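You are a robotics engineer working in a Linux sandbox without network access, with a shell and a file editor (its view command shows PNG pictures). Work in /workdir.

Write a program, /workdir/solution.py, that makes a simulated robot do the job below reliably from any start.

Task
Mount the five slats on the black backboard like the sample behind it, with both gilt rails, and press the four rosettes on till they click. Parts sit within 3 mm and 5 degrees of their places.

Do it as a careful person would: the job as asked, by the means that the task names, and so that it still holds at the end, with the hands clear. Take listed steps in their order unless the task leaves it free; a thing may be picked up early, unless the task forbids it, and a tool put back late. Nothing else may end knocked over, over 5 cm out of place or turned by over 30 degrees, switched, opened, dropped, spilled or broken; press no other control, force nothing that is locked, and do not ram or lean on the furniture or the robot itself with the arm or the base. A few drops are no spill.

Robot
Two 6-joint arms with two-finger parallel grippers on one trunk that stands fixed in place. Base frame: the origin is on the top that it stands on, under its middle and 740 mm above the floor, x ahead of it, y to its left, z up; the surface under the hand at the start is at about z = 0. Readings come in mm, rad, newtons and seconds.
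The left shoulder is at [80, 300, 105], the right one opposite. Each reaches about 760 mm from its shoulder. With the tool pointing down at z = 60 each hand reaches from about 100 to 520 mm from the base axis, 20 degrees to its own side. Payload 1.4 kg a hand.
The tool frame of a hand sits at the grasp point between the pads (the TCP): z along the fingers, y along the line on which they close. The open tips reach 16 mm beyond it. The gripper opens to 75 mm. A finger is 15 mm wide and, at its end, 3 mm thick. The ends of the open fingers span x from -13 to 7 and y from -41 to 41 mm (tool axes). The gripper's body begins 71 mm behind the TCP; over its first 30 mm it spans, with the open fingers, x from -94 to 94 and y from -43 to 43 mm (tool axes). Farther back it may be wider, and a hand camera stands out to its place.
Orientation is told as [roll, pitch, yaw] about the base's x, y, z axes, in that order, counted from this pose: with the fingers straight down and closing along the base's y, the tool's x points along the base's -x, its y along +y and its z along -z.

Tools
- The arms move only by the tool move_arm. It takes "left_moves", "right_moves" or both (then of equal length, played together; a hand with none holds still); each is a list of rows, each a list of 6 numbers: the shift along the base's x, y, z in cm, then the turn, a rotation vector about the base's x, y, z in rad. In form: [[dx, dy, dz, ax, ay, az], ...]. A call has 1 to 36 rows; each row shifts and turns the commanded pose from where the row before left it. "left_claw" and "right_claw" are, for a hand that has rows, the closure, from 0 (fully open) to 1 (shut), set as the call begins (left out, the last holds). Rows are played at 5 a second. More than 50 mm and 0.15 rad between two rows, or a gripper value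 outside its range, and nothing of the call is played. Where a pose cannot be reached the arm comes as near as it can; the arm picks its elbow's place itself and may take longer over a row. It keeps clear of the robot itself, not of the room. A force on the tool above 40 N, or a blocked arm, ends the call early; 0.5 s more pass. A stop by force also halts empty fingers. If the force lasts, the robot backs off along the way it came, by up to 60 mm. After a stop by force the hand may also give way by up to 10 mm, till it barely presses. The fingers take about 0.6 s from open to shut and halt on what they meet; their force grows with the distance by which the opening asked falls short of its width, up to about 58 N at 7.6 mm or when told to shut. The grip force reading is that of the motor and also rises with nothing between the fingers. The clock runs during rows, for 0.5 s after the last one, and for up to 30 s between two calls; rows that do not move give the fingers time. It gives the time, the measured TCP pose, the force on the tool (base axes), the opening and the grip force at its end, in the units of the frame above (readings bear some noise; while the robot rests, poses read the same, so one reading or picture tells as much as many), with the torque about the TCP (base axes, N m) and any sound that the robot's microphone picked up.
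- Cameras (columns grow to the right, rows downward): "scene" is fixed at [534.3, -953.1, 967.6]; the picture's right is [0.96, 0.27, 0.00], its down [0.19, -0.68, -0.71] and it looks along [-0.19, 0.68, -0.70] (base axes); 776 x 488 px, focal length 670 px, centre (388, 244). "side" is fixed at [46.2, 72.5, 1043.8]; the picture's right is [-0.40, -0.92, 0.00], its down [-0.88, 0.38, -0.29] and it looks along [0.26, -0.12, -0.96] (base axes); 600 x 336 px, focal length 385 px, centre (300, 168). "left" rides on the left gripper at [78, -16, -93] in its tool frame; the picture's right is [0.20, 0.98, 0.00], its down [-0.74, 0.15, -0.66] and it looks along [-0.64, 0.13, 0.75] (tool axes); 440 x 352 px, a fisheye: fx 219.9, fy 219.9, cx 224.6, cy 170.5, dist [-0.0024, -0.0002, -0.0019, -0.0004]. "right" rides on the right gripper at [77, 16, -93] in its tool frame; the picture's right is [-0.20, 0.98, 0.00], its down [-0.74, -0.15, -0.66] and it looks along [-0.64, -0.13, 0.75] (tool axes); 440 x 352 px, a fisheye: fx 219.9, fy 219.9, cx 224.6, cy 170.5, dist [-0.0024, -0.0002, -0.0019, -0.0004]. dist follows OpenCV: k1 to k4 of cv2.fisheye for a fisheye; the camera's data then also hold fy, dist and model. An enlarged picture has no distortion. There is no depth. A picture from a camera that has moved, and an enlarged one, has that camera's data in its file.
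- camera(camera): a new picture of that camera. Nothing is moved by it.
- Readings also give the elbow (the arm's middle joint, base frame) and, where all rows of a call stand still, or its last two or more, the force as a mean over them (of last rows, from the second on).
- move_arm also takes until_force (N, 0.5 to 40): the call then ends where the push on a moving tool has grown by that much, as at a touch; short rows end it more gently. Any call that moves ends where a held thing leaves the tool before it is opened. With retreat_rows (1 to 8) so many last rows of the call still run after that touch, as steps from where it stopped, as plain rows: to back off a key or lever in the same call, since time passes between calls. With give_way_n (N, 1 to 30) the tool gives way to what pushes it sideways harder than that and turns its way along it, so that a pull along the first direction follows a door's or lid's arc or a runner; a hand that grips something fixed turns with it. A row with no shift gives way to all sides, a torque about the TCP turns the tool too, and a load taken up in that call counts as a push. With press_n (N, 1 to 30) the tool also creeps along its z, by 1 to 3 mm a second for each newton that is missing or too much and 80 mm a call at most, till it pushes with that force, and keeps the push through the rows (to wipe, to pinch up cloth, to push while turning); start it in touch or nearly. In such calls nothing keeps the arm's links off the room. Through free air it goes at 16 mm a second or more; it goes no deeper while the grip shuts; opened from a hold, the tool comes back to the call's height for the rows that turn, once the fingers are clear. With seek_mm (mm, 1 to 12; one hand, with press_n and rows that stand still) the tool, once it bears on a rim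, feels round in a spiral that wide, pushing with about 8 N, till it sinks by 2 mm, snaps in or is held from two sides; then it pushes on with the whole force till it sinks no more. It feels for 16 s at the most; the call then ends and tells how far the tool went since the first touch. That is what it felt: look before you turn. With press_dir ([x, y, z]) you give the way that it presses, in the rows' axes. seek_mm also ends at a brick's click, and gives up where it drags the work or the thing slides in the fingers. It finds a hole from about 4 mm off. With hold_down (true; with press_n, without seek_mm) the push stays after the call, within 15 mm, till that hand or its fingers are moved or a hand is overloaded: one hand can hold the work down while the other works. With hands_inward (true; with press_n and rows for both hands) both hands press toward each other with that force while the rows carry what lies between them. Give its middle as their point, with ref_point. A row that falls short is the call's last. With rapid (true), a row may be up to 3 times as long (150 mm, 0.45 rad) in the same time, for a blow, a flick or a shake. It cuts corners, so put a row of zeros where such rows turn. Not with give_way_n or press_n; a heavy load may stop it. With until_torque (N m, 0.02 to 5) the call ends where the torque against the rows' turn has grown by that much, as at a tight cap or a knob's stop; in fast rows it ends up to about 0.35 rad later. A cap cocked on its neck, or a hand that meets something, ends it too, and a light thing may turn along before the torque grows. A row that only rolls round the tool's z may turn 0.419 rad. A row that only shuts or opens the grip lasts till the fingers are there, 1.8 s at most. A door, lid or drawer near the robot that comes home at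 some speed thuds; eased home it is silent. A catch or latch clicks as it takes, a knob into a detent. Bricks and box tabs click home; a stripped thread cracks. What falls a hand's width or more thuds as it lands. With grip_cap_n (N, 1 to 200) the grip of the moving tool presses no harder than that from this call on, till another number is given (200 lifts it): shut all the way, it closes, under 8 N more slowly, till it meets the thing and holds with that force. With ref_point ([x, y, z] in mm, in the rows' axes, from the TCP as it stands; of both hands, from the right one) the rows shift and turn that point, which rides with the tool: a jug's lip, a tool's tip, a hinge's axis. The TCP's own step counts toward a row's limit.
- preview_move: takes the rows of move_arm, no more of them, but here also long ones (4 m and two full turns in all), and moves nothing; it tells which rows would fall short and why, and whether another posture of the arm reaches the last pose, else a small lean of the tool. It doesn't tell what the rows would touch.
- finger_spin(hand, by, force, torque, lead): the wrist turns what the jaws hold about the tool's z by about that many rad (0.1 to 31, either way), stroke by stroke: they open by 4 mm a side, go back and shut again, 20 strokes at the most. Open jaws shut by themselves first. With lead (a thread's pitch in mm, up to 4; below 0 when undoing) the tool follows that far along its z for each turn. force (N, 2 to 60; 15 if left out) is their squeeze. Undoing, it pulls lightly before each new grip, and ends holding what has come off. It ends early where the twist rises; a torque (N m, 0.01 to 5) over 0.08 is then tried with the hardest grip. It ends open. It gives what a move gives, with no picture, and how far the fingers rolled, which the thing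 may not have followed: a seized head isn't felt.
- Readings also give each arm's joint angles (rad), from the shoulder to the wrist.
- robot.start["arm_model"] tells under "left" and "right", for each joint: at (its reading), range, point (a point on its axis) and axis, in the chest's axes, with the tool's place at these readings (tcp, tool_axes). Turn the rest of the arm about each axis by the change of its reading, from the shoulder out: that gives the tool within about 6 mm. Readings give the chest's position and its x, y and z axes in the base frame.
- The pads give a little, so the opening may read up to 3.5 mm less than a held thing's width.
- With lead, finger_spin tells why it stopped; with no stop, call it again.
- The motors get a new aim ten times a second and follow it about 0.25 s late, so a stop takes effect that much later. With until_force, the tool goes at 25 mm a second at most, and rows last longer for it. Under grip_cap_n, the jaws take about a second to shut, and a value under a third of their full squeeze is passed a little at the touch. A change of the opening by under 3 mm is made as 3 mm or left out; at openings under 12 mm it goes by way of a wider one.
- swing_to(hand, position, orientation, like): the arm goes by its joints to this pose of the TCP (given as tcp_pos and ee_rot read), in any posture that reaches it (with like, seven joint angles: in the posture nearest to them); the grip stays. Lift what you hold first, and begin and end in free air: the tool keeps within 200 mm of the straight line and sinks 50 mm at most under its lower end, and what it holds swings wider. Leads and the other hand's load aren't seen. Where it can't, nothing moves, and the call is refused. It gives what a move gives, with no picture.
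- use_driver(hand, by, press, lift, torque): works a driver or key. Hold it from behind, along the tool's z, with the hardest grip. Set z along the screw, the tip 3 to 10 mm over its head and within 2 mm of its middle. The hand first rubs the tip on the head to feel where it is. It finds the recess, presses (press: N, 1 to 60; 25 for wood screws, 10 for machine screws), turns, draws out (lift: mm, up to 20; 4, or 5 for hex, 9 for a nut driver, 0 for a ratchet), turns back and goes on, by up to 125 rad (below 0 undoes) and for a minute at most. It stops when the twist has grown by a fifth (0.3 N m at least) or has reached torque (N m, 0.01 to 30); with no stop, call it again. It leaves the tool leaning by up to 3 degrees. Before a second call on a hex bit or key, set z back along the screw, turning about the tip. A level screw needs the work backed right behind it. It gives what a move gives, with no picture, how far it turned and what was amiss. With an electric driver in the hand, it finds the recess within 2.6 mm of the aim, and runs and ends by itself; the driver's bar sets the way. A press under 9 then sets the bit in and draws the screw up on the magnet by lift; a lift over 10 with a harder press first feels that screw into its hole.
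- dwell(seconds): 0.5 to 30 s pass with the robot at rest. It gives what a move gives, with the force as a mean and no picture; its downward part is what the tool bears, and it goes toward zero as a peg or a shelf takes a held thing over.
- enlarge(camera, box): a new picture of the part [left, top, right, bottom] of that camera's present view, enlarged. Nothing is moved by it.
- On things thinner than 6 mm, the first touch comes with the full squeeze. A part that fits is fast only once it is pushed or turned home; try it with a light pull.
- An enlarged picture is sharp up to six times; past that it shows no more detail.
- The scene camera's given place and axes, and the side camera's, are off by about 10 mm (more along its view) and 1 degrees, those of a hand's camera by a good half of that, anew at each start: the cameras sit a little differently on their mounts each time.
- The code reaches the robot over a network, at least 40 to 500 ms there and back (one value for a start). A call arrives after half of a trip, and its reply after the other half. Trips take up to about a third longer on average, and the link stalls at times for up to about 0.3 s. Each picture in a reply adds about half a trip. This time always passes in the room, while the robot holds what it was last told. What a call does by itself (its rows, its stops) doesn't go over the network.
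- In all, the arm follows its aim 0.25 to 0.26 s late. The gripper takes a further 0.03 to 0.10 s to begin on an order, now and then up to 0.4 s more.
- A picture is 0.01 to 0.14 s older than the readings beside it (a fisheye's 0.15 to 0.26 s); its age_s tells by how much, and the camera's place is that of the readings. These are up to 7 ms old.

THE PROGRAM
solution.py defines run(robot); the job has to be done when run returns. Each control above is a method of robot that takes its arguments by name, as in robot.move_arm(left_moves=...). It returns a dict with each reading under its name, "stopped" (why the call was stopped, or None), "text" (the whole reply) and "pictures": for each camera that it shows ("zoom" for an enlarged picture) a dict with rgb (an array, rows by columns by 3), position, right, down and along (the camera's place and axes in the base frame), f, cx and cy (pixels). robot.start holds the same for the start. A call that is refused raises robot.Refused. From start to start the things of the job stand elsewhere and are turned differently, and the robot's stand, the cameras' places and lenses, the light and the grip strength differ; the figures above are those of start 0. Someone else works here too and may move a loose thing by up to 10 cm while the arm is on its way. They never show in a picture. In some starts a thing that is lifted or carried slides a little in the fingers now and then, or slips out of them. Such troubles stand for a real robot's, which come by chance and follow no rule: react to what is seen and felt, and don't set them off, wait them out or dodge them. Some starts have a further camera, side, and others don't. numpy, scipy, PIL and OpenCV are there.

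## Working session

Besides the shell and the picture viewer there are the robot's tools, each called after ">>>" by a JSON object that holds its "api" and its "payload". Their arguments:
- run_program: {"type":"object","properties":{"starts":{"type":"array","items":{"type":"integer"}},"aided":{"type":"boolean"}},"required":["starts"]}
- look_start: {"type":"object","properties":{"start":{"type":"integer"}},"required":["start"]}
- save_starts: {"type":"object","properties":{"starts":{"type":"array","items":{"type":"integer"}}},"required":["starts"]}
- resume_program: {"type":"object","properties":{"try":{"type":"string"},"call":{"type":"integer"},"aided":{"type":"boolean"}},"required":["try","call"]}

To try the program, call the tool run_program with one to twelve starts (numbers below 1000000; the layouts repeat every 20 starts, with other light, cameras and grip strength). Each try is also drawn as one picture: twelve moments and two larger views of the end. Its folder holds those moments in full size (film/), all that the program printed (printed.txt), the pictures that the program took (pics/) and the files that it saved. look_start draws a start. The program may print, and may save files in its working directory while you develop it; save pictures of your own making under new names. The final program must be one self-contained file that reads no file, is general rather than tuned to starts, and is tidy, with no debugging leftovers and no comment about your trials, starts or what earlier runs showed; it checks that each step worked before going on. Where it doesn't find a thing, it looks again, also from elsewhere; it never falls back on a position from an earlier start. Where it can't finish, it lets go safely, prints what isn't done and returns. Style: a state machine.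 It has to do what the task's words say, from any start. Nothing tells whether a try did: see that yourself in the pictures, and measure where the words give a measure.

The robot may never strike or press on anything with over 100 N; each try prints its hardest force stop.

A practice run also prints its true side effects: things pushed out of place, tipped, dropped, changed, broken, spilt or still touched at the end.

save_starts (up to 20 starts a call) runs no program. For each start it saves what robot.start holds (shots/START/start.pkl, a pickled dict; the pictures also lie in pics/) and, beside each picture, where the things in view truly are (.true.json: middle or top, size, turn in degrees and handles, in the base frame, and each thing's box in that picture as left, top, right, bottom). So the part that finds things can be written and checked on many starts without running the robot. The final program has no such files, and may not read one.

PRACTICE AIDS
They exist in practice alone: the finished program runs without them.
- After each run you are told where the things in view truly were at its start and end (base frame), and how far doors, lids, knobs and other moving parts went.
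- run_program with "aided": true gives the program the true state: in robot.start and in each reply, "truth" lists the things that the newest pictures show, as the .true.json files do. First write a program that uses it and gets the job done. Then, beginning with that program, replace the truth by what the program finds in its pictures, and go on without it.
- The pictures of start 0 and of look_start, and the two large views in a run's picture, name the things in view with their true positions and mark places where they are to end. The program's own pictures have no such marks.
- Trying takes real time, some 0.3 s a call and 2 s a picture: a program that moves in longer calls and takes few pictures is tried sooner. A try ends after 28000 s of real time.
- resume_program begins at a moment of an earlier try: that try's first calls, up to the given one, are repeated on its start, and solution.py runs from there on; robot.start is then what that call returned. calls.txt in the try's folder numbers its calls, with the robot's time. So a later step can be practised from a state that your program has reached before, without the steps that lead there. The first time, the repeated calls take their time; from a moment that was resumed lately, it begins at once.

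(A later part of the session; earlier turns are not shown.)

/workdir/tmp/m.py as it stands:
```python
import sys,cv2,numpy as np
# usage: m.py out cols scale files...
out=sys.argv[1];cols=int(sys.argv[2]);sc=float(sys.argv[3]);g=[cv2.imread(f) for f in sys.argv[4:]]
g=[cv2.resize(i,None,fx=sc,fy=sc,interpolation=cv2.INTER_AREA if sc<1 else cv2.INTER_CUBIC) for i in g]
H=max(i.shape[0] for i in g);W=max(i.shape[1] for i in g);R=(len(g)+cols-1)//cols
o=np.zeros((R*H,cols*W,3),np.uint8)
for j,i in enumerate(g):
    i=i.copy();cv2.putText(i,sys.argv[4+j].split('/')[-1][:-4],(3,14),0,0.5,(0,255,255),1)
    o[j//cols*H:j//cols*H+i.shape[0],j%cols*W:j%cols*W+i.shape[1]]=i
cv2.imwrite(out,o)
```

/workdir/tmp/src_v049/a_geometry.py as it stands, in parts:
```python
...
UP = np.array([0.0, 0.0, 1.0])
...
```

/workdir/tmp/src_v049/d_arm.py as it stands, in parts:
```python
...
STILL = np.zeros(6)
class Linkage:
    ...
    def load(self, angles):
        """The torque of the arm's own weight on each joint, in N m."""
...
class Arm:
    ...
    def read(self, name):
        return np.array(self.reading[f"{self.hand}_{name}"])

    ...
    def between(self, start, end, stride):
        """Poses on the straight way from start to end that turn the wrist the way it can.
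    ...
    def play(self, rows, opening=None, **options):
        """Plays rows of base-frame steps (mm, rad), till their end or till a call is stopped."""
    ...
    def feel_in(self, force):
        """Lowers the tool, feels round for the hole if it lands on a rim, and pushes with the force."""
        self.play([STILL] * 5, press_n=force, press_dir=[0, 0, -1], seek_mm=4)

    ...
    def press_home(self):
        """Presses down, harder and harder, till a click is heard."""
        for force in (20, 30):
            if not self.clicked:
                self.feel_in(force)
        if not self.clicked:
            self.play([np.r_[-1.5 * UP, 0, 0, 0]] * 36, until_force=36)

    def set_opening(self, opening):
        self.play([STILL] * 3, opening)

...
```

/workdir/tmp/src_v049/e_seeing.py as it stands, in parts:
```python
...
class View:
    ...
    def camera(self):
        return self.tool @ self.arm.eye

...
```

View /workdir/tmp/s_2243.png

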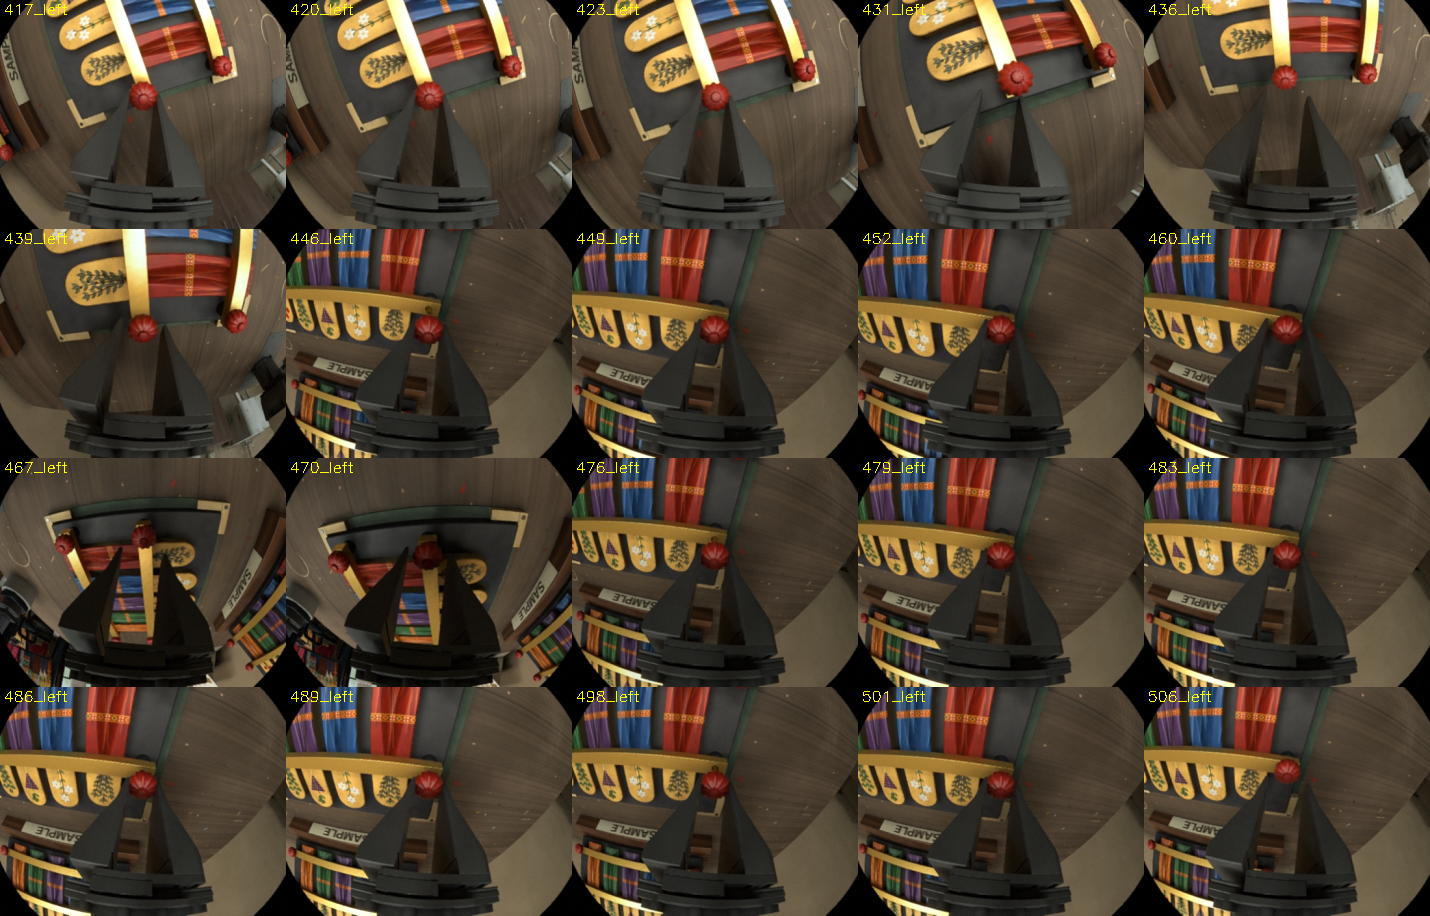

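View /workdir/tmp/s_2397.png

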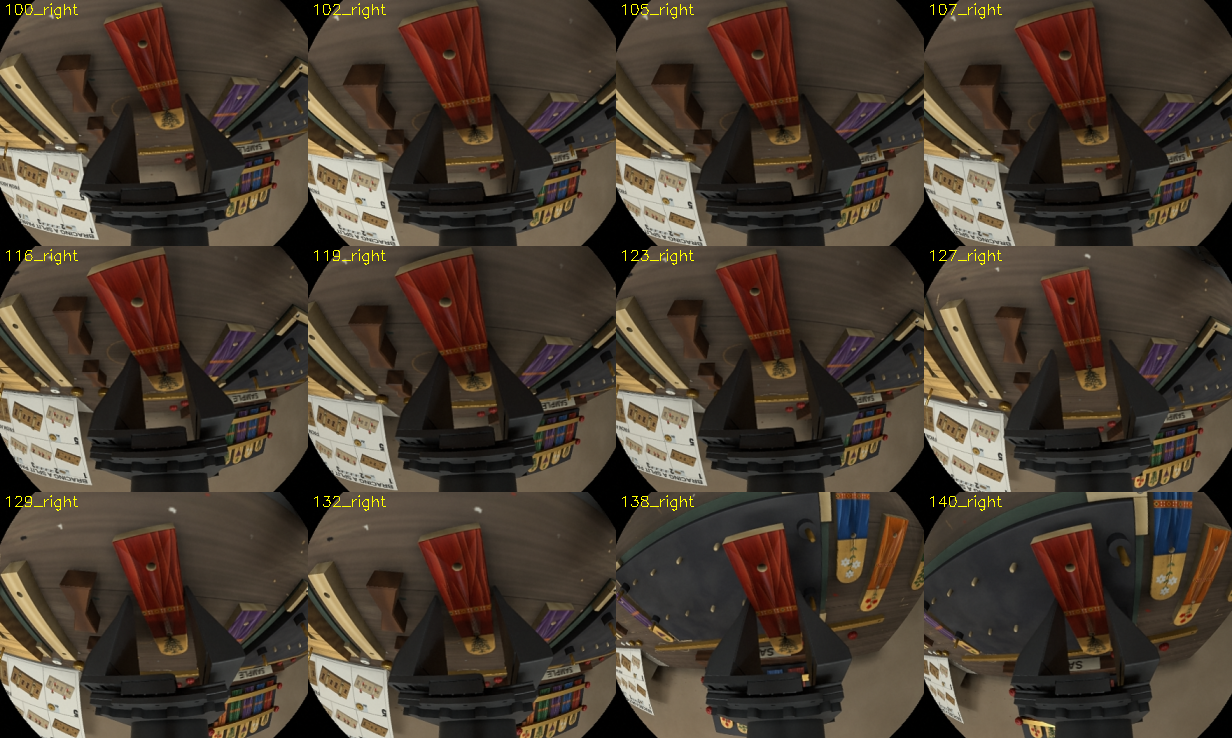

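View /workdir/tmp/s_2332.png

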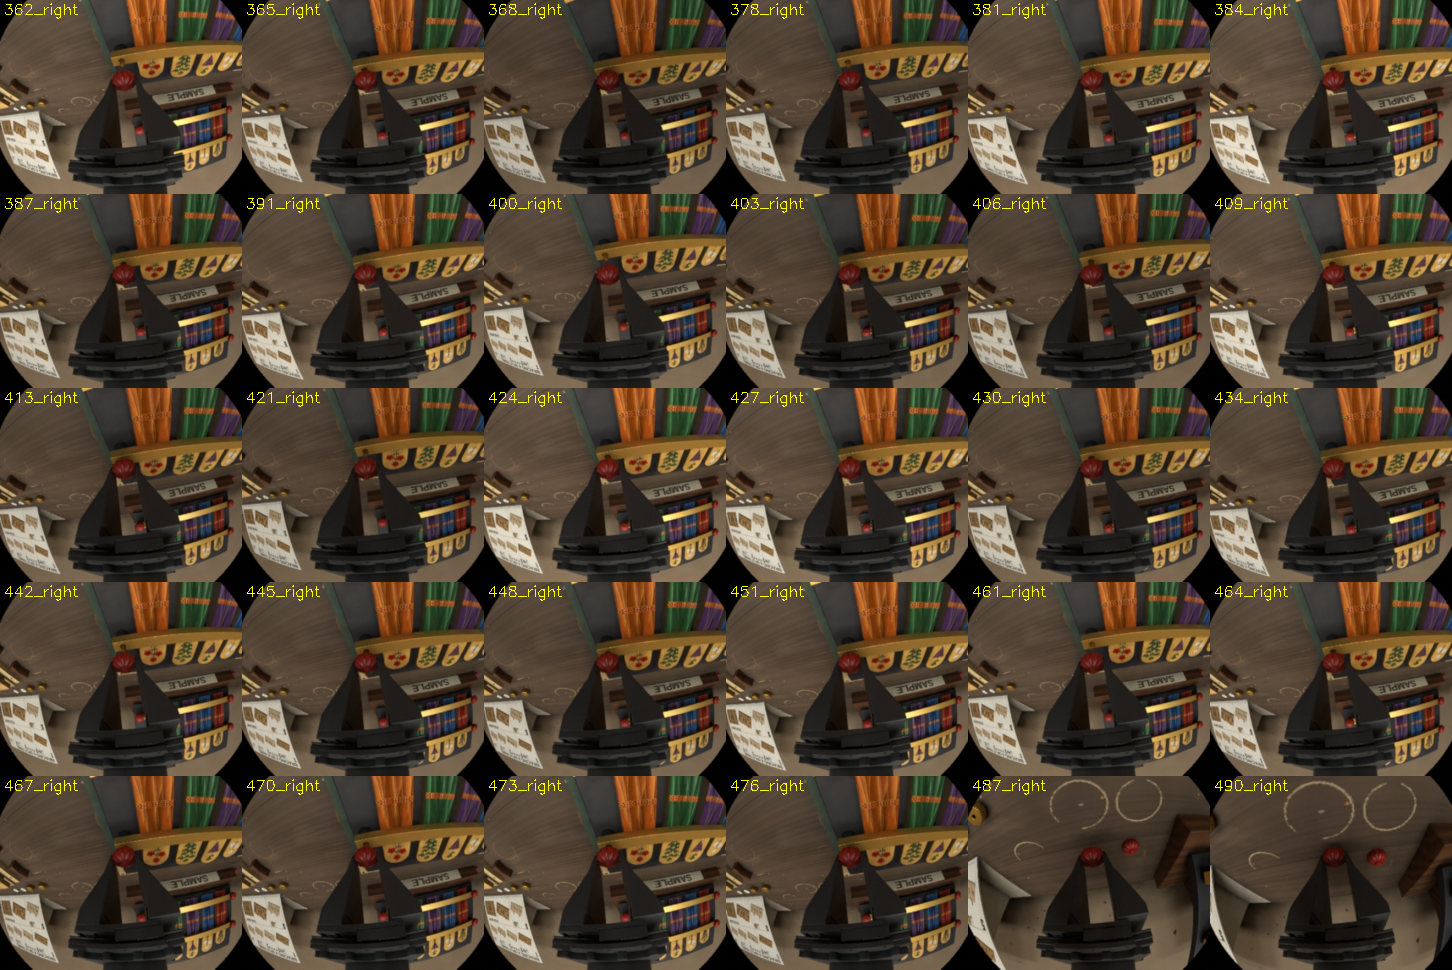

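```bash
cd /workdir && ls runs/050_start2243/pics | grep png | awk -F_ '$1>=412 && $1<=472' | tr '\n' ' '; echo; python - <<'E'
import json,glob,os,numpy as np
M=([78,-16,-93],[[.2,.98,0],[-.74,.15,-.66],[-.64,.13,.75]])
for f in sorted(glob.glob('runs/050_start2243/pics/*_left.json')):
    n=int(os.path.basename(f)[:3])
    if 400<n<508:
        j=json.load(open(f));R=np.array([j['right'],j['down'],j['along']]).T@np.array(M[1])
        print(n,(np.array(j['position'])-R@M[0]).round(1),'z axis',R[:,2].round(2))
E
sed -n 368,425p runs/050_start2243/calls.txt | tr '\n' ';'; python tmp/m.py tmp/z_2243.png 5 0.62 $(ls runs/050_start2243/pics/*_zoom.png | awk -F/ '{n=substr($NF,1,3)+0; if(n>=417&&n<=472)print}')
```

```text
412_zoom.png 417_left.png 418_zoom.png 420_left.png 421_zoom.png 423_left.png 424_zoom.png 431_left.png 432_zoom.png 436_left.png 437_zoom.png 439_left.png 440_zoom.png 446_left.png 447_zoom.png 449_left.png 450_zoom.png 452_left.png 453_zoom.png 460_left.png 461_zoom.png 467_left.png 468_zoom.png 470_left.png 471_zoom.png 
401 [550.2 203.3  48. ] z axis [ 0.02 -0.34 -0.94]
405 [550.  192.6  20.3] z axis [ 0.04 -0.35 -0.94]
408 [548.4 193.3  20.1] z axis [ 0.04 -0.34 -0.94]
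411 [548.3 192.7  20. ] z axis [ 0.04 -0.34 -0.94]
417 [346.4 136.8  92. ] z axis [-0.13 -0.32 -0.94]
420 [343.5 138.8  79. ] z axis [-0.14 -0.32 -0.93]
423 [344.2 142.3  64. ] z axis [-0.14 -0.44 -0.88]
431 [358.2 154.2  32.3] z axis [-0.23 -0.55 -0.8 ]
436 [344.3 138.4  94.7] z axis [-0.04 -0.06 -1.  ]
439 [343.7 131.5  63.7] z axis [-0.04 -0.07 -1.  ]
446 [344.  130.3  94.1] z axis [ 0.03 -0.03 -1.  ]
449 [345.7 130.3  72.2] z axis [ 0.02 -0.05 -1.  ]
452 [344.2 128.4  60.4] z axis [ 0.02 -0.04 -1.  ]
460 [343.  128.7  58.4] z axis [ 0.06 -0.08 -0.99]
467 [341.5 125.1  98.5] z axis [ 0.04 -0.03 -1.  ]
470 [343.3 126.7  67.1] z axis [ 0.03 -0.03 -1.  ]
476 [342.1 130.5  90.9] z axis [ 0.03 -0.02 -1.  ]
479 [342.7 130.6  75.6] z axis [ 0.04 -0.03 -1.  ]
483 [343.7 130.5  79.8] z axis [ 0.06 -0.01 -1.  ]
486 [344.6 130.   75.3] z axis [ 0.06  0.01 -1.  ]
489 [345.2 128.   71.7] z axis [ 0.07  0.01 -1.  ]
498 [341.8 127.   89.6] z axis [ 0.06  0.03 -1.  ]
501 [343.3 129.8  75.7] z axis [ 0.07  0.01 -1.  ]
506 [342.4 128.7  87.3] z axis [ 0.07  0.   -1.  ]
368 1038.0 s camera;369 1038.5 s enlarge;370 1053.0 s move_arm;371 1053.4 s camera;372 1053.9 s enlarge;373 1071.9 s move_arm;374 1089.0 s move_arm;375 1097.0 s move_arm;376 1098.7 s move_arm;377 1101.1 s move_arm;378 1101.4 s camera;379 1102.0 s enlarge;380 1105.4 s move_arm;381 1107.4 s move_arm;382 1114.7 s move_arm;383 1115.0 s camera;384 1115.6 s enlarge;385 1121.8 s move_arm;386 1122.2 s camera;387 1122.7 s enlarge;388 1124.6 s move_arm;389 1126.9 s move_arm;390 1135.0 s move_arm;391 1137.1 s move_arm;392 1137.4 s camera;393 1137.9 s enlarge;394 1143.6 s move_arm;395 1143.9 s camera;396 1144.4 s enlarge;397 1163.0 s move_arm;398 1163.4 s camera;399 1163.9 s enlarge;400 1181.3 s move_arm;401 1198.4 s move_arm;402 1206.4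 s move_arm;403 1208.9 s move_arm;404 1211.2 s move_arm;405 1211.5 s camera;406 1212.1 s enlarge;407 1215.1 s move_arm;408 1217.2 s move_arm;409 1219.0 s move_arm;410 1227.2 s move_arm;411 1230.8 s move_arm;412 1231.1 s camera;413 1231.7 s enlarge;414 1238.0 s move_arm;415 1238.3 s camera;416 1238.8 s enlarge;417 1240.8 s move_arm;418 1243.1 s move_arm;419 1251.3 s move_arm;420 1254.8 s move_arm;421 1255.1 s camera;422 1255.6 s enlarge;423 1261.0 s move_arm;424 1261.3 s camera;425 1261.8 s enlarge;
```

View /workdir/tmp/z_2243.png

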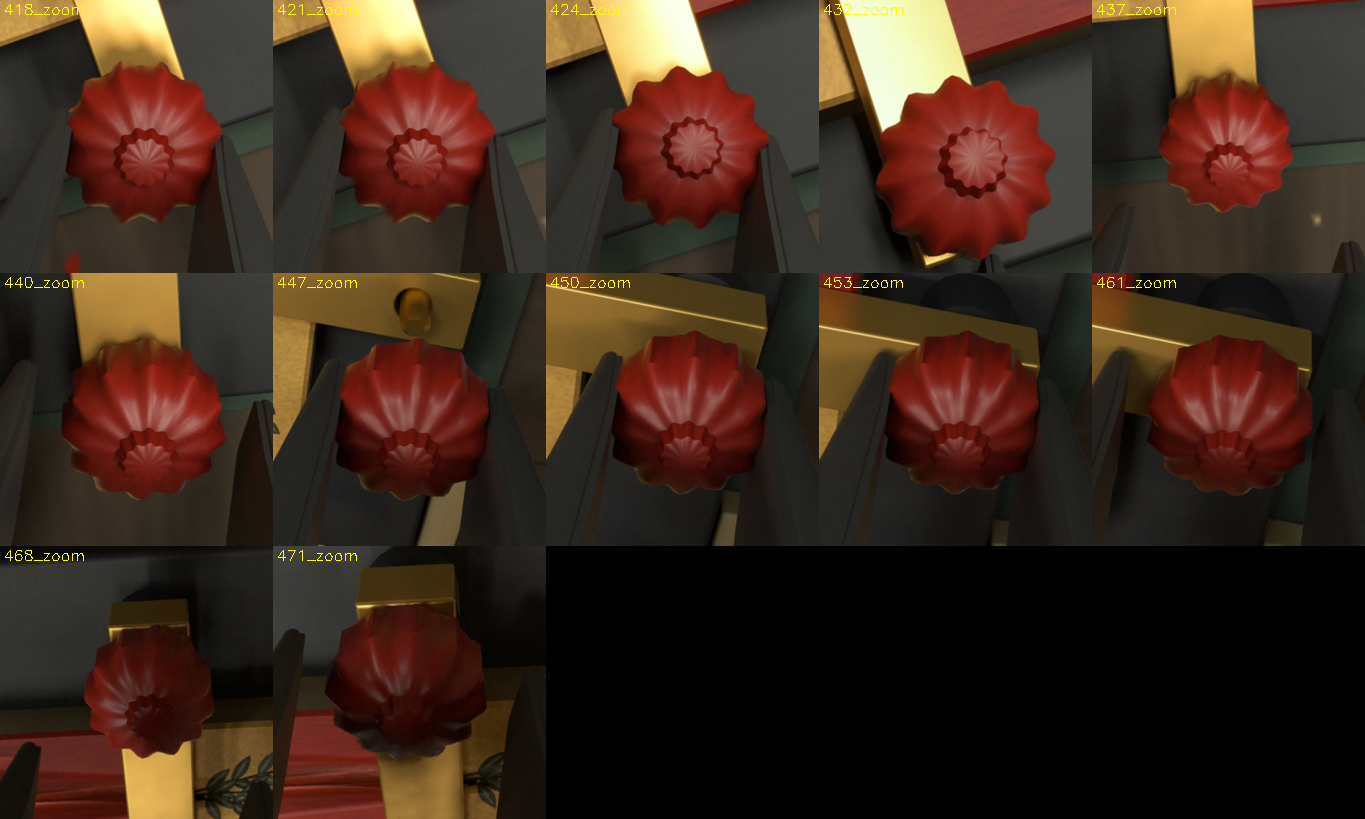

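```bash
cd /workdir && cat > solution.py <<'E'
def run(robot):
    def show(tag, r):
        odd = [l for l in r['text'].split('\n') if not l.startswith(('time_s', 'left_', 'right_', 'chest', 'head pan', 'left joints allow', 'right joints allow'))]
        t = robot.camera(camera='left').get('truth')
        t = t['things'] if isinstance(t, dict) else t
        print(tag, r['time_s'], r['left_tcp_pos'], r['left_ee_rot'], r['left_ft_force'], r['left_width'], r['stopped'], ' | '.join(odd)[:400])
        print('     ', [(x['name'], x['centre'], x.get('size')) for x in t or [] if 'rosette' in x['name'] and x['centre'][1] > 100 and x['centre'][0] > 300])
    S = [[0] * 6]
    show('start', robot.move_arm(left_moves=S))
    for f in (12, 20, 30):
        show(f'press {f}', robot.move_arm(left_moves=S * 5, press_n=f, press_dir=[0, 0, -1], seek_mm=4))
    show('rows', robot.move_arm(left_moves=[[0, 0, -0.15, 0, 0, 0]] * 36, until_force=36))
    show('open', robot.move_arm(left_moves=S * 3, left_claw=1 - 32 / 75))
E
```

```text
(no output)
```

>>> {"api": "resume_program", "payload": {"try": "050_start2243", "call": 396, "aided": true}}

```text
start 2243: the program ran to its end; ended at 1211 s after 12 calls; force stops 0; side effects: none; picture: runs/051_start2243/film.png
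truly, at the start (base frame, mm): small red slat middle [285.0, -323.0, 6.0], turned -93.0 degrees; small blue slat middle [327.0, 220.0, 6.0], turned -92.0 degrees; small purple slat middle [278.0, -237.0, 6.0], turned -92.0 degrees; small green slat middle [392.0, 365.0, 6.0], turned 90.0 degrees; small orange slat middle [278.0, 284.0, 6.0], turned -90.0 degrees; gilt rail middle [498.0, 166.0, 6.0], turned -90.0 degrees; gilt rail middle [491.0, -206.0, 6.0], turned -84.0 degrees; red rosette middle [549.0, 189.0, 9.0], turned 26.0 degrees; red rosette middle [549.0, 320.0, 9.0], turned -129.0 degrees; red rosette middle [554.0, -241.0, 9.0], turned 98.0 degrees; red rosette middle [434.0, -346.0, 9.0], turned 87.0 degrees; medium butterfly key middle [369.0, -427.0, 11.0], turned -86.0 degrees; brass thumb nut middle [464.0, -428.0, 8.0], turned 90.0 degrees; large butterfly key middle [264.0, -427.0, 11.0], turned -95.0 degrees; brass thumb nut middle [464.0, -491.0, 8.0], turned 90.0 degrees; pale batten middle [314.0, -493.0, 9.0], turned -89.0 degrees
truly, at the end (base frame, mm): small red slat middle [316.0, 96.0, 26.0], turned -90.0 degrees; small blue slat middle [323.0, 42.0, 26.0], turned -89.0 degrees; small purple slat middle [327.0, -12.0, 26.0], turned -90.0 degrees; small green slat middle [323.0, -66.0, 26.0], turned -90.0 degrees; small orange slat middle [318.0, -121.0, 26.0], turned -90.0 degrees; gilt rail middle [344.0, -13.0, 38.0], turned -90.0 degrees; gilt rail middle [249.0, -13.0, 38.0], turned -90.0 degrees; red rosette middle [343.0, 136.0, 54.0], turned -84.0 degrees; red rosette middle [248.0, 135.0, 53.0], turned 160.0 degrees; red rosette middle [345.0, -160.0, 53.0], turned 86.0 degrees; large butterfly key middle [264.0,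 -427.0, 11.0], turned -95.0 degrees; medium butterfly key middle [369.0, -427.0, 11.0], turned -86.0 degrees; pale batten middle [314.0, -493.0, 9.0], turned -89.0 degrees; black backboard middle [329.0, -12.0, 29.0], turned -90.0 degrees; brass thumb nut middle [464.0, -428.0, 8.0], turned 90.0 degrees; brass thumb nut middle [464.0, -491.0, 8.0], turned 90.0 degrees
start 1145.6 [345.9, 129.8, 71.1] [-0.045, -0.026, -0.024] [-0.3, -0.3, 0.0] 22.9 None 
      [('red rosette', [345.0, 135.0, 65.0], [24.0, 24.0, 17.0])]
press 12 1164.4 [345.0, 128.0, 59.3] [-0.031, -0.03, -0.033] [3.1, 0.3, 11.9] 22.6 None the left tool went since the first touch: [-0.1, -0.3, -0.4]
      [('red rosette', [345.0, 135.0, 54.0], [24.0, 24.0, 17.0])]
press 20 1181.9 [344.5, 127.4, 59.4] [-0.026, -0.031, -0.021] [1.6, 4.0, 10.2] 22.6 None the left tool went since the first touch: [-0.2, -0.1, 0.1]
      [('red rosette', [344.0, 135.0, 54.0], [24.0, 24.0, 17.0])]
press 30 1199.4 [344.4, 127.2, 59.4] [-0.03, -0.04, -0.033] [-0.6, 2.8, 9.7] 22.6 None the left tool went since the first touch: [-0.1, -0.4, 0.1]
      [('red rosette', [344.0, 135.0, 54.0], [24.0, 24.0, 17.0])]
rows 1208.0 [342.3, 128.6, 51.0] [-0.058, -0.042, -0.026] [-1.2, 5.1, 34.1] 22.9 None 
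      [('red rosette', [344.0, 135.0, 54.0], [24.0, 24.0, 17.0])]
open 1210.8 [342.8, 130.3, 62.2] [-0.066, -0.051, -0.023] [0.3, 0.7, 1.3] 32.8 None 
      [('red rosette', [343.0, 136.0, 54.0], [24.0, 24.0, 17.0])]
```

```bash
cd /workdir && cp solution.py tmp/probe_press.py; cp tmp/final_v050.py solution.py; cat runs/051_start2243/printed.txt
```

```text
start 1145.6 [345.9, 129.8, 71.1] [-0.045, -0.026, -0.024] [-0.3, -0.3, 0.0] 22.9 None 
      [('red rosette', [345.0, 135.0, 65.0], [24.0, 24.0, 17.0])]
press 12 1164.4 [345.0, 128.0, 59.3] [-0.031, -0.03, -0.033] [3.1, 0.3, 11.9] 22.6 None the left tool went since the first touch: [-0.1, -0.3, -0.4]
      [('red rosette', [345.0, 135.0, 54.0], [24.0, 24.0, 17.0])]
press 20 1181.9 [344.5, 127.4, 59.4] [-0.026, -0.031, -0.021] [1.6, 4.0, 10.2] 22.6 None the left tool went since the first touch: [-0.2, -0.1, 0.1]
      [('red rosette', [344.0, 135.0, 54.0], [24.0, 24.0, 17.0])]
press 30 1199.4 [344.4, 127.2, 59.4] [-0.03, -0.04, -0.033] [-0.6, 2.8, 9.7] 22.6 None the left tool went since the first touch: [-0.1, -0.4, 0.1]
      [('red rosette', [344.0, 135.0, 54.0], [24.0, 24.0, 17.0])]
rows 1208.0 [342.3, 128.6, 51.0] [-0.058, -0.042, -0.026] [-1.2, 5.1, 34.1] 22.9 None 
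      [('red rosette', [344.0, 135.0, 54.0], [24.0, 24.0, 17.0])]
open 1210.8 [342.8, 130.3, 62.2] [-0.066, -0.051, -0.023] [0.3, 0.7, 1.3] 32.8 None 
      [('red rosette', [343.0, 136.0, 54.0], [24.0, 24.0, 17.0])]
```

```bash
cd /workdir && for f in $(grep -l " PRESS rosette" runs/0[1-4]*/trace.txt); do echo "== $f"; grep -A5 " PRESS rosette" $f | grep -E "PRESS|mv" | grep -v claw | sed -E "s/'press_dir': \[0, 0, -1\], //; s/the (left|right) tool went since the first touch//" | cut -c1-190; done 2>/dev/null | tail -120; echo; echo snaps by call kind; grep -h "snap" runs/0[2-4]*/trace.txt | grep -oE "\{[^}]*\}" | sed -E "s/'press_dir': \[0, 0, -1\], //" | sort | uniq -c | sort -rn
```

```text
== runs/013_start17/trace.txt
[57 880s] PRESS rosette
[58 884s]    mv l 10 {'press_n': 25, 'press_dir': [0, 0, -1]} [201.5, 89.8, 60.7] w 22.2 F [2.4, -0.01, 19.49]  heard: snap
[60 888s]    mv l 6 {} [200.4, 91.0, 61.1] w 31.2 F [-2.2, 2.79, -0.31]  
== runs/014_start17/trace.txt
[28 844s] PRESS rosette
[29 849s]    mv l 10 {'press_n': 18, 'press_dir': [0, 0, -1]} [202.9, 88.9, 61.3] w 22.5 F [2.2, 0.4, 14.81]  heard: snap
[30 851s]    mv l 5 {} [202.8, 89.1, 61.8] w 22.2 F [1.18, 2.42, 7.49]  
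[31 853s]    mv l 5 {} [202.5, 89.1, 62.1] w 22.2 F [-0.07, 1.72, 5.45]  heard: pop
[32 854s]    mv l 5 {} [202.2, 89.4, 62.3] w 22.2 F [-1.22, 3.22, 0.85]  heard: snap
[241 1406s] PRESS rosette
[242 1410s]    mv r 10 {'press_n': 18, 'press_dir': [0, 0, -1]} [296.6, -211.2, 59.7] w 22.5 F [2.3, 0.09, 14.71]  heard: snap
[243 1412s]    mv r 5 {} [296.3, -210.9, 60.0] w 22.5 F [0.3, 0.09, 8.19]  
[244 1414s]    mv r 5 {} [296.4, -211.5, 60.2] w 22.5 F [-2.18, -0.18, 2.48]  
[355 1664s] PRESS rosette
[356 1668s]    mv r 10 {'press_n': 18, 'press_dir': [0, 0, -1]} [295.8, 84.4, 64.3] w 22.8 F [1.04, 0.93, 12.77]  heard: snap
[357 1670s]    mv r 5 {} [296.1, 84.2, 64.5] w 22.8 F [-2.12, -3.35, 6.64]  
[358 1672s]    mv r 5 {} [296.0, 84.3, 64.7] w 22.8 F [-2.33, -3.45, 5.0]  
[359 1674s]    mv r 5 {} [295.8, 84.4, 65.0] w 22.8 F [-1.08, -1.89, 4.64]  
== runs/020_start145/trace.txt
[426 972s] PRESS rosette
[427 985s]    mv r 5 {'press_n': 20, 'seek_mm': 4} [245.2, 129.1, 62.7] w 22.1 F [-1.45, -3.79, 9.39] stopped in row 5 (right hand): it sank and bears again, or is held from two sides; the c
[429 989s]    mv r 7 {} [243.1, 123.2, 83.2] w 32.2 F [1.05, 2.24, -0.89]  
== runs/029_start1189/trace.txt
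[330 876s] PRESS rosette
[331 893s]    mv r 5 {'press_n': 20, 'seek_mm': 4} [251.6, -67.5, 59.9] w 22.4 F [-0.8, -1.9, 10.62]  : [0.4, -0.1, 0.0]
[332 910s]    mv r 5 {'press_n': 30, 'seek_mm': 4} [252.6, -68.0, 59.8] w 22.4 F [-1.33, -1.23, 10.53]  : [0.3, -0.1, 0.0]
[333 916s]    mv r 36 {'until_force': 36} [249.1, -67.6, 61.7] w 22.4 F None stopped in row 28 (right hand): the force on the tool passed its limit at 41 N (the readings are from after the s
== runs/030_start1231/trace.txt
[301 738s] PRESS rosette
[302 751s]    mv l 5 {'press_n': 20, 'seek_mm': 4} [248.3, 137.7, 65.8] w 22.7 F [1.66, 4.27, 9.83] stopped in row 5 (left hand): it sank and bears again, or is held from two sides; the comm
[303 759s]    mv l 5 {'press_n': 30, 'seek_mm': 4} [248.6, 137.3, 65.5] w 22.7 F [2.03, 4.36, 10.13] stopped in row 5 (left hand): it sank and bears again, or is held from two sides; the com
[304 766s]    mv l 36 {'until_force': 36} [248.8, 137.9, 65.0] w 22.7 F None stopped in row 35 (left hand): the force on the tool changed by as much as was asked; the commanded pose now lies
== runs/035_start1731/trace.txt
[410 1074s] PRESS rosette
[411 1080s]    mv r 5 {'press_n': 20, 'seek_mm': 4} [343.2, -161.3, 61.4] w 22.7 F [-0.31, 0.2, 9.3] stopped in row 5 (right hand): it sank and bears again, or is held from two sides; the co
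[413 1084s]    mv r 7 {} [343.3, -161.8, 84.7] w 32.6 F [0.16, -0.12, -0.85]  

snaps by call kind
    302 {'press_n': 12, 'seek_mm': 4}
      2 {'press_n': 20, 'seek_mm': 4}
      1 {}
```

```bash
cd /workdir && for r in 020_start145:426 029_start1189:330 030_start1231:301 035_start1731:410; do d=${r%:*}; n=${r#*:}; echo "== $d"; awk -v n=$n '{k=substr($1,2)+0} k>=n-3 && k<=n+8' runs/$d/trace.txt | grep -E "mv|misses|note|[A-Z]{5}" | sed -E "s/'press_dir': \[0, 0, -1\], //; s/the (left|right) tool went since the first touch//; s/the commanded pose now lies[^|]*//" | cut -c1-330; done; dev/sum.sh 029_1189 | grep -A3 Pr | cut -c1-200; dev/sum.sh 030_1231 | grep -A3 Pr | cut -c1-200
```

```text
== 020_start145
[423 959s]     misses [ 0.45 -0.75  0.93]
[423 959s] LOWER rosette
[424 972s]    mv r 5 {'press_n': 12, 'seek_mm': 4} [247.1, 128.8, 65.0] w 22.1 F [-0.17, -0.19, 8.59] stopped in row 5 (right hand): it sank and bears again, or is held from two sides; the commanded pose is now the measured one : [0.0, 2.2, -7.0] | stopped in row 5 (right hand): it sank and bears again, or is held from two sides
[426 972s]     misses [0.18 2.83 2.38]
[426 972s] PRESS rosette
[427 985s]    mv r 5 {'press_n': 20, 'seek_mm': 4} [245.2, 129.1, 62.7] w 22.1 F [-1.45, -3.79, 9.39] stopped in row 5 (right hand): it sank and bears again, or is held from two sides; the commanded pose is now the measured one : [-0.8, 0.0, -1.3] | heard: snap | stopped in row 5 (right hand): it sank and bears again, or is held
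[427 985s] RELEASE rosette
[428 987s]    mv r 3 {'right_claw': 0.5733333333333333} [245.4, 129.1, 62.5] w 32.2 F [-0.75, -1.6, -0.11]  
[429 989s]    mv r 7 {} [243.1, 123.2, 83.2] w 32.2 F [1.05, 2.24, -0.89]  
[431 989s]     note rosette SEATED
[431 989s] CHOOSE rosette
[431 989s] INSPECT rosette
[432 994s]    mv r 21 {} [297.3, -420.7, 109.0] w 32.2 F [-2.07, 1.34, -1.75]  
[433 999s]    mv l 17 {'left_claw': 0.0} [296.9, 53.8, 111.4] w 75.0 F [-2.12, 2.26, -1.54]  
[434 999s]     misses [ 0.91 -2.47 -1.06]
[434 999s]     misses [ 0.37  2.05 -2.3 ]
== 029_start1189
[327 856s]     misses [-0.19 -0.4  -0.24]
[327 856s] LOWER rosette
[328 876s]    mv r 5 {'press_n': 12, 'seek_mm': 4} [250.8, -67.2, 59.9] w 22.4 F [-0.2, -2.28, 9.86]  : [0.3, -0.1, -0.6]
[330 876s]     misses [ 0.56 -0.1   1.35]
[330 876s] PRESS rosette
[331 893s]    mv r 5 {'press_n': 20, 'seek_mm': 4} [251.6, -67.5, 59.9] w 22.4 F [-0.8, -1.9, 10.62]  : [0.4, -0.1, 0.0]
[332 910s]    mv r 5 {'press_n': 30, 'seek_mm': 4} [252.6, -68.0, 59.8] w 22.4 F [-1.33, -1.23, 10.53]  : [0.3, -0.1, 0.0]
[333 916s]    mv r 36 {'until_force': 36} [249.1, -67.6, 61.7] w 22.4 F None stopped in row 28 (right hand): the force on the tool passed its limit at 41 N (the readings are from after the stop); the commanded pose is now the measured one stops so far: 1, the hardest at 41 N | stopped in row 28 (right hand): the force on the too
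[333 916s] RELEASE rosette
[334 918s]    mv r 3 {'right_claw': 0.5733333333333333} [250.3, -66.2, 60.9] w 32.4 F [0.22, -0.46, 3.03]  stops so far: 1, the hardest at 41 N
[335 920s]    mv r 7 {} [246.4, -70.6, 80.2] w 32.4 F [0.25, -0.37, -1.3]  stops so far: 1, the hardest at 41 N
[337 920s]     note rosette loose
[337 920s] CHOOSE rosette
[337 920s] APPROACH rosette
[338 929s]    mv r 29 {'right_claw': 0.5333333333333333} [254.9, -68.1, 95.7] w 35.4 F [0.56, 0.18, -0.35]  stops so far: 1, the hardest at 41 N
== 030_start1231
[298 730s]     misses [ 0.3  -0.27 -0.67]
[298 730s] LOWER rosette
[299 738s]    mv l 5 {'press_n': 12, 'seek_mm': 4} [248.6, 137.6, 65.4] w 22.7 F [1.61, 3.44, 8.71] stopped in row 5 (left hand): it sank and bears again, or is held from two sides; the commanded pose is now the measured one : [-2.3, -0.2, -6.4] | stopped in row 5 (left hand): it sank and bears again, or is held from two sides; 
[301 738s]     misses [-1.65  0.79  0.61]
[301 738s] PRESS rosette
[302 751s]    mv l 5 {'press_n': 20, 'seek_mm': 4} [248.3, 137.7, 65.8] w 22.7 F [1.66, 4.27, 9.83] stopped in row 5 (left hand): it sank and bears again, or is held from two sides; the commanded pose is now the measured one : [-0.3, 0.4, 0.9] | stopped in row 5 (left hand): it sank and bears again, or is held from two sides; th
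[303 759s]    mv l 5 {'press_n': 30, 'seek_mm': 4} [248.6, 137.3, 65.5] w 22.7 F [2.03, 4.36, 10.13] stopped in row 5 (left hand): it sank and bears again, or is held from two sides; the commanded pose is now the measured one : [-0.1, 0.2, 2.4] | stopped in row 5 (left hand): it sank and bears again, or is held from two sides; t
[304 766s]    mv l 36 {'until_force': 36} [248.8, 137.9, 65.0] w 22.7 F None stopped in row 35 (left hand): the force on the tool changed by as much as was asked; 
[304 766s] RELEASE rosette
[305 768s]    mv l 3 {'left_claw': 0.5733333333333333} [248.6, 137.0, 61.9] w 32.5 F [0.36, 0.5, 1.47]  
[306 770s]    mv l 8 {} [252.3, 144.8, 82.9] w 32.5 F [-0.9, -0.54, -0.83]  
[308 770s]     note rosette loose
[308 770s] CHOOSE rosette
[308 770s] APPROACH rosette
[309 779s]    mv l 36 {'left_claw': 0.5333333333333333} [248.4, 132.7, 88.9] w 35.7 F None  
== 035_start1731
[407 1069s]     misses [-0.51 -0.36 -0.4 ]
[407 1069s] LOWER rosette
[408 1074s]    mv r 5 {'press_n': 12, 'seek_mm': 4} [344.3, -162.0, 61.7] w 22.7 F [0.72, 0.3, 6.41] stopped in row 5 (right hand): it sank and bears again, or is held from two sides; the commanded pose is now the measured one : [-0.2, -0.5, -0.8] | stopped in row 5 (right hand): it sank and bears again, or is held from two side
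[410 1074s]     misses [ 0.97 -0.21 -0.7 ]
[410 1074s] PRESS rosette
[411 1080s]    mv r 5 {'press_n': 20, 'seek_mm': 4} [343.2, -161.3, 61.4] w 22.7 F [-0.31, 0.2, 9.3] stopped in row 5 (right hand): it sank and bears again, or is held from two sides; the commanded pose is now the measured one : [-0.9, -0.4, 0.0] | heard: snap | stopped in row 5 (right hand): it sank and bears again, or is held 
[411 1080s] RELEASE rosette
[412 1082s]    mv r 3 {'right_claw': 0.5733333333333333} [343.6, -161.8, 61.0] w 32.6 F [-1.33, -0.45, -0.06]  
[413 1084s]    mv r 7 {} [343.3, -161.8, 84.7] w 32.6 F [0.16, -0.12, -0.85]  
[415 1084s]     note rosette SEATED
[415 1084s] CHOOSE rosette
[415 1084s] INSPECT rosette
[416 1088s]    mv r 16 {} [297.7, -422.5, 106.1] w 32.6 F [-1.23, 1.33, -0.55]  
[417 1094s]    mv l 23 {'left_claw': 0.0} [299.4, 58.8, 110.2] w 74.9 F [-1.75, 2.22, -1.29]  
[418 1094s]     misses [ 0.2   1.63 -2.04]
[418 1094s]     misses [ 0.7  -2.   -0.88]
301 rosette R(111,-237 y90 l0)->(-48,-148 y-30) c0.1: Ap G C Al..... Lo. Pr{ w 22.4 F None stopped in row 28 (right hand): the force on the tool passed its limit at 4} Re
337 rosette R(-48,-147 y-30 l-0)->(-48,-148 y-30) c0.1: Ap G C Al.. Lo<snap> Re!
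356 rosette R(322,-229 y60 l44)->(195,0 y105)~ c9.7: Ap G C Al.... Lo Re
383 rosette L(196,3 y-90 l10)->(48,148 y-0) c1.6: Ap G C Al.. Lo<snap> Re!
276 rosette L(237,209 y90 l-20)->(-48,148 y45) c3.3: Ap G C Al.. Lo. Pr{ w 22.7 F None stopped in row 35 (left hand): the force on the tool changed by as much as } Re
308 rosette L(-50,149 y-45 l-0)->(-48,148 y0) c0.1: Ap G C Al.. Lo<snap> Re!
328 rosette L(259,325 y0 l20)->(48,148 y0) c2.0: Ap G C Al.... Lo<snap> Re!
354 rosette R(294,-245 y0 l30)->(170,-260 y0)~ c3.0: Ap G C Alr.r. Lo Rer
```

```bash
cd /workdir && python - <<'E'
exec(open('dev/ed.py').read())
between('d','    def press_home(self):','    def set_opening(self, opening):','''    def press_home(self):
        """Feels for the seat once more. If there is still no click, it pushes harder for a moment
        and takes that push back, so that the hand doesn't spring down when it lets go."""
        self.feel_in(20)
        if not self.clicked:
            push = np.tile(np.r_[-2.0 * UP, 0, 0, 0], (15, 1))
            self.play([*push, STILL, STILL, *-push, STILL, STILL])

''')
E
grep -n "def press_home" -B3 -A12 src/d_arm.py
cat > solution.py <<'E'
def run(robot):
    def show(tag, r):
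        odd = [l for l in r['text'].split('\n') if not l.startswith(('time_s', 'left_', 'right_', 'chest', 'head pan', 'left joints allow', 'right joints allow'))]
        t = robot.camera(camera='left').get('truth')
        t = t['things'] if isinstance(t, dict) else t
        print(tag, r['time_s'], r['left_tcp_pos'], r['left_ee_rot'], r['left_ft_force'], r['left_width'], r['stopped'], ' | '.join(odd)[:300],
              [x['centre'] for x in t or [] if 'rosette' in x['name'] and x['centre'][1] > 100 and x['centre'][0] > 300])
    S = [[0] * 6]
    show('start', robot.move_arm(left_moves=S))
    for f in (12, 20):
        show(f'press {f}', robot.move_arm(left_moves=S * 5, press_n=f, press_dir=[0, 0, -1], seek_mm=4))
    show('in', robot.move_arm(left_moves=[[0, 0, -0.2, 0, 0, 0]] * 15 + S * 2))
    show('out', robot.move_arm(left_moves=[[0, 0, 0.2, 0, 0, 0]] * 15 + S * 2))
    show('open', robot.move_arm(left_moves=S * 3, left_claw=1 - 32 / 75))
    show('up', robot.move_arm(left_moves=[[0, 0, 0.56, 0, 0, 0]] * 5 + S * 2))
E
```

```text
236-            if not self.clicked and self.tool[2, 3] < height + 3.0:
237-                self.play([np.r_[3.0 * UP, 0, 0, 0]] * 2 + [STILL] * 2)
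238-
239:    def press_home(self):
240-        """Feels for the seat once more. If there is still no click, it pushes harder for a moment
241-        and takes that push back, so that the hand doesn't spring down when it lets go."""
242-        self.feel_in(20)
243-        if not self.clicked:
244-            push = np.tile(np.r_[-2.0 * UP, 0, 0, 0], (15, 1))
245-            self.play([*push, STILL, STILL, *-push, STILL, STILL])
246-
247-    def set_opening(self, opening):
248-        self.play([STILL] * 3, opening)
249-
250-    def photograph(self):
251-        return Picture(self.robot.camera(camera=self.hand)["pictures"][self.hand], self.gains)
```

>>> {"api": "resume_program", "payload": {"try": "050_start2243", "call": 396, "aided": true}}

```text
start 2243: the program ran to its end; ended at 1197 s after 14 calls; force stops 0; side effects: sp rosette0 is still touched; picture: runs/052_start2243/film.png
truly, at the start (base frame, mm): small red slat middle [285.0, -323.0, 6.0], turned -93.0 degrees; small blue slat middle [327.0, 220.0, 6.0], turned -92.0 degrees; small purple slat middle [278.0, -237.0, 6.0], turned -92.0 degrees; small green slat middle [392.0, 365.0, 6.0], turned 90.0 degrees; small orange slat middle [278.0, 284.0, 6.0], turned -90.0 degrees; gilt rail middle [498.0, 166.0, 6.0], turned -90.0 degrees; gilt rail middle [491.0, -206.0, 6.0], turned -84.0 degrees; red rosette middle [549.0, 189.0, 9.0], turned 26.0 degrees; red rosette middle [549.0, 320.0, 9.0], turned -129.0 degrees; red rosette middle [554.0, -241.0, 9.0], turned 98.0 degrees; red rosette middle [434.0, -346.0, 9.0], turned 87.0 degrees; medium butterfly key middle [369.0, -427.0, 11.0], turned -86.0 degrees; brass thumb nut middle [464.0, -428.0, 8.0], turned 90.0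 degrees; large butterfly key middle [264.0, -427.0, 11.0], turned -95.0 degrees; brass thumb nut middle [464.0, -491.0, 8.0], turned 90.0 degrees; pale batten middle [314.0, -493.0, 9.0], turned -89.0 degrees
truly, at the end (base frame, mm): small red slat middle [318.0, 95.0, 26.0], turned -90.0 degrees; small blue slat middle [324.0, 41.0, 26.0], turned -90.0 degrees; small purple slat middle [328.0, -13.0, 26.0], turned -90.0 degrees; small green slat middle [324.0, -67.0, 26.0], turned -90.0 degrees; small orange slat middle [318.0, -121.0, 26.0], turned -90.0 degrees; gilt rail middle [345.0, -14.0, 38.0], turned -90.0 degrees; gilt rail middle [250.0, -13.0, 38.0], turned -90.0 degrees; red rosette middle [345.0, 135.0, 54.0], turned -75.0 degrees; red rosette middle [250.0, -161.0, 53.0], turned 154.0 degrees; red rosette middle [250.0, 135.0, 53.0], turned 159.0 degrees; red rosette middle [345.0, -161.0, 53.0], turned 86.0 degrees; large butterfly key middle [264.0, -427.0, 11.0], turned -95.0 degrees; medium butterfly key middle [369.0, -427.0, 11.0], turned -86.0 degrees; pale batten middle [314.0, -493.0, 9.0], turned -89.0 degrees; black backboard middle [330.0, -13.0, 29.0], turned -90.0 degrees; brass thumb nut middle [464.0, -428.0, 8.0], turned 90.0 degrees
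start 1145.6 [346.0, 130.0, 71.1] [-0.045, -0.026, -0.025] [0.5, -0.5, -0.1] 22.9 None  [[345.0, 135.0, 65.0]]
press 12 1164.4 [344.8, 128.0, 59.3] [-0.031, -0.03, -0.033] [3.4, 0.8, 11.4] 22.6 None the left tool went since the first touch: [-0.1, -0.3, -0.4] [[345.0, 135.0, 54.0]]
press 20 1181.9 [344.3, 127.9, 59.1] [-0.032, -0.035, -0.02] [0.0, 1.5, 11.5] 22.6 None the left tool went since the first touch: [-0.3, 0.0, 0.0] [[344.0, 135.0, 54.0]]
in 1186.6 [343.9, 127.7, 57.0] [-0.044, -0.047, -0.025] [1.6, 2.9, 25.4] 22.6 None  [[344.0, 135.0, 54.0]]
out 1191.4 [344.0, 127.8, 59.0] [-0.044, -0.044, -0.025] [-3.2, 5.5, 8.7] 22.6 None  [[344.0, 135.0, 54.0]]
open 1193.3 [344.5, 129.4, 59.4] [-0.028, -0.035, -0.025] [-0.2, 2.9, 9.4] 31.6 None  [[345.0, 135.0, 54.0]]
up 1196.1 [348.4, 123.5, 69.6] [-0.028, -0.037, -0.028] [-0.7, 1.6, -1.1] 31.6 None  [[345.0, 135.0, 54.0]]
```

>>> {"api": "resume_program", "payload": {"try": "050_start2243", "call": 369, "aided": true}}

```text
start 2243: the program ran to its end; ended at 1079 s after 14 calls; force stops 0; side effects: sp rosette0 is still touched; picture: runs/053_start2243/film.png
truly, at the start (base frame, mm): small red slat middle [285.0, -323.0, 6.0], turned -93.0 degrees; small blue slat middle [327.0, 220.0, 6.0], turned -92.0 degrees; small purple slat middle [278.0, -237.0, 6.0], turned -92.0 degrees; small green slat middle [392.0, 365.0, 6.0], turned 90.0 degrees; small orange slat middle [278.0, 284.0, 6.0], turned -90.0 degrees; gilt rail middle [498.0, 166.0, 6.0], turned -90.0 degrees; gilt rail middle [491.0, -206.0, 6.0], turned -84.0 degrees; red rosette middle [549.0, 189.0, 9.0], turned 26.0 degrees; red rosette middle [549.0, 320.0, 9.0], turned -129.0 degrees; red rosette middle [554.0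, -241.0, 9.0], turned 98.0 degrees; red rosette middle [434.0, -346.0, 9.0], turned 87.0 degrees; medium butterfly key middle [369.0, -427.0, 11.0], turned -86.0 degrees; brass thumb nut middle [464.0, -428.0, 8.0], turned 90.0 degrees; large butterfly key middle [264.0, -427.0, 11.0], turned -95.0 degrees; brass thumb nut middle [464.0, -491.0, 8.0], turned 90.0 degrees; pale batten middle [314.0, -493.0, 9.0], turned -89.0 degrees
truly, at the end (base frame, mm): small red slat middle [317.0, 95.0, 26.0], turned -90.0 degrees; small blue slat middle [323.0, 41.0, 26.0], turned -90.0 degrees; small purple slat middle [327.0, -13.0, 26.0], turned -90.0 degrees; small green slat middle [323.0, -67.0, 26.0], turned -90.0 degrees; small orange slat middle [317.0, -121.0, 26.0], turned -90.0 degrees; gilt rail middle [344.0, -13.0, 38.0], turned -90.0 degrees; gilt rail middle [249.0, -13.0, 38.0], turned -90.0 degrees; red rosette middle [344.0, 135.0, 53.0], turned -12.0 degrees; red rosette middle [249.0, 135.0, 53.0], turned 159.0 degrees; red rosette middle [344.0, -161.0, 53.0], turned 86.0 degrees; large butterfly key middle [264.0, -427.0, 11.0], turned -95.0 degrees; medium butterfly key middle [369.0, -427.0, 11.0], turned -86.0 degrees; pale batten middle [314.0, -493.0, 9.0], turned -89.0 degrees; black backboard middle [329.0, -13.0, 29.0], turned -90.0 degrees; brass thumb nut middle [464.0, -428.0, 8.0], turned 90.0 degrees; brass thumb nut middle [464.0, -491.0, 8.0], turned 90.0 degrees
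start 1039.7 [343.5, 138.1, 78.1] [-0.051, 0.353, 1.014] [-0.5, -0.1, -0.6] 22.6 None  [[343.0, 135.0, 69.0]]
press 12 1046.0 [343.5, 139.0, 62.0] [-0.075, 0.366, 1.023] [0.3, -1.0, -0.2] 22.6 stopped in row 5 (left hand): it sank and bears again, or is held from two sides; the commanded pose is now the measured one the left tool went since the first touch: [-0.1, 0.6, -1.2] | heard: snap | stopped in row 5 (left hand): it sank and bears again, or is held from two sides; the commanded pose is now the measured one [[344.0, 136.0, 53.0]]
press 20 1064.2 [344.5, 139.3, 59.1] [-0.073, 0.409, 1.04] [1.2, 2.6, 8.9] 22.3 None the left tool went since the first touch: [0.1, -0.2, -0.8] [[344.0, 135.0, 53.0]]
in 1068.9 [344.2, 139.3, 56.7] [-0.082, 0.443, 1.049] [0.9, 9.1, 25.7] 22.3 None  [[344.0, 135.0, 53.0]]
out 1073.6 [344.0, 139.2, 58.5] [-0.077, 0.428, 1.045] [-0.6, 5.0, 9.1] 22.3 None  [[344.0, 135.0, 53.0]]
open 1075.8 [349.9, 139.7, 46.6] [-0.075, 0.379, 1.028] [1.2, 0.8, 1.3] 32.2 None  [[344.0, 135.0, 53.0]]
up 1078.5 [349.2, 139.5, 63.9] [-0.066, 0.377, 1.026] [-0.3, 0.0, -0.3] 32.2 None  [[344.0, 135.0, 53.0]]
```

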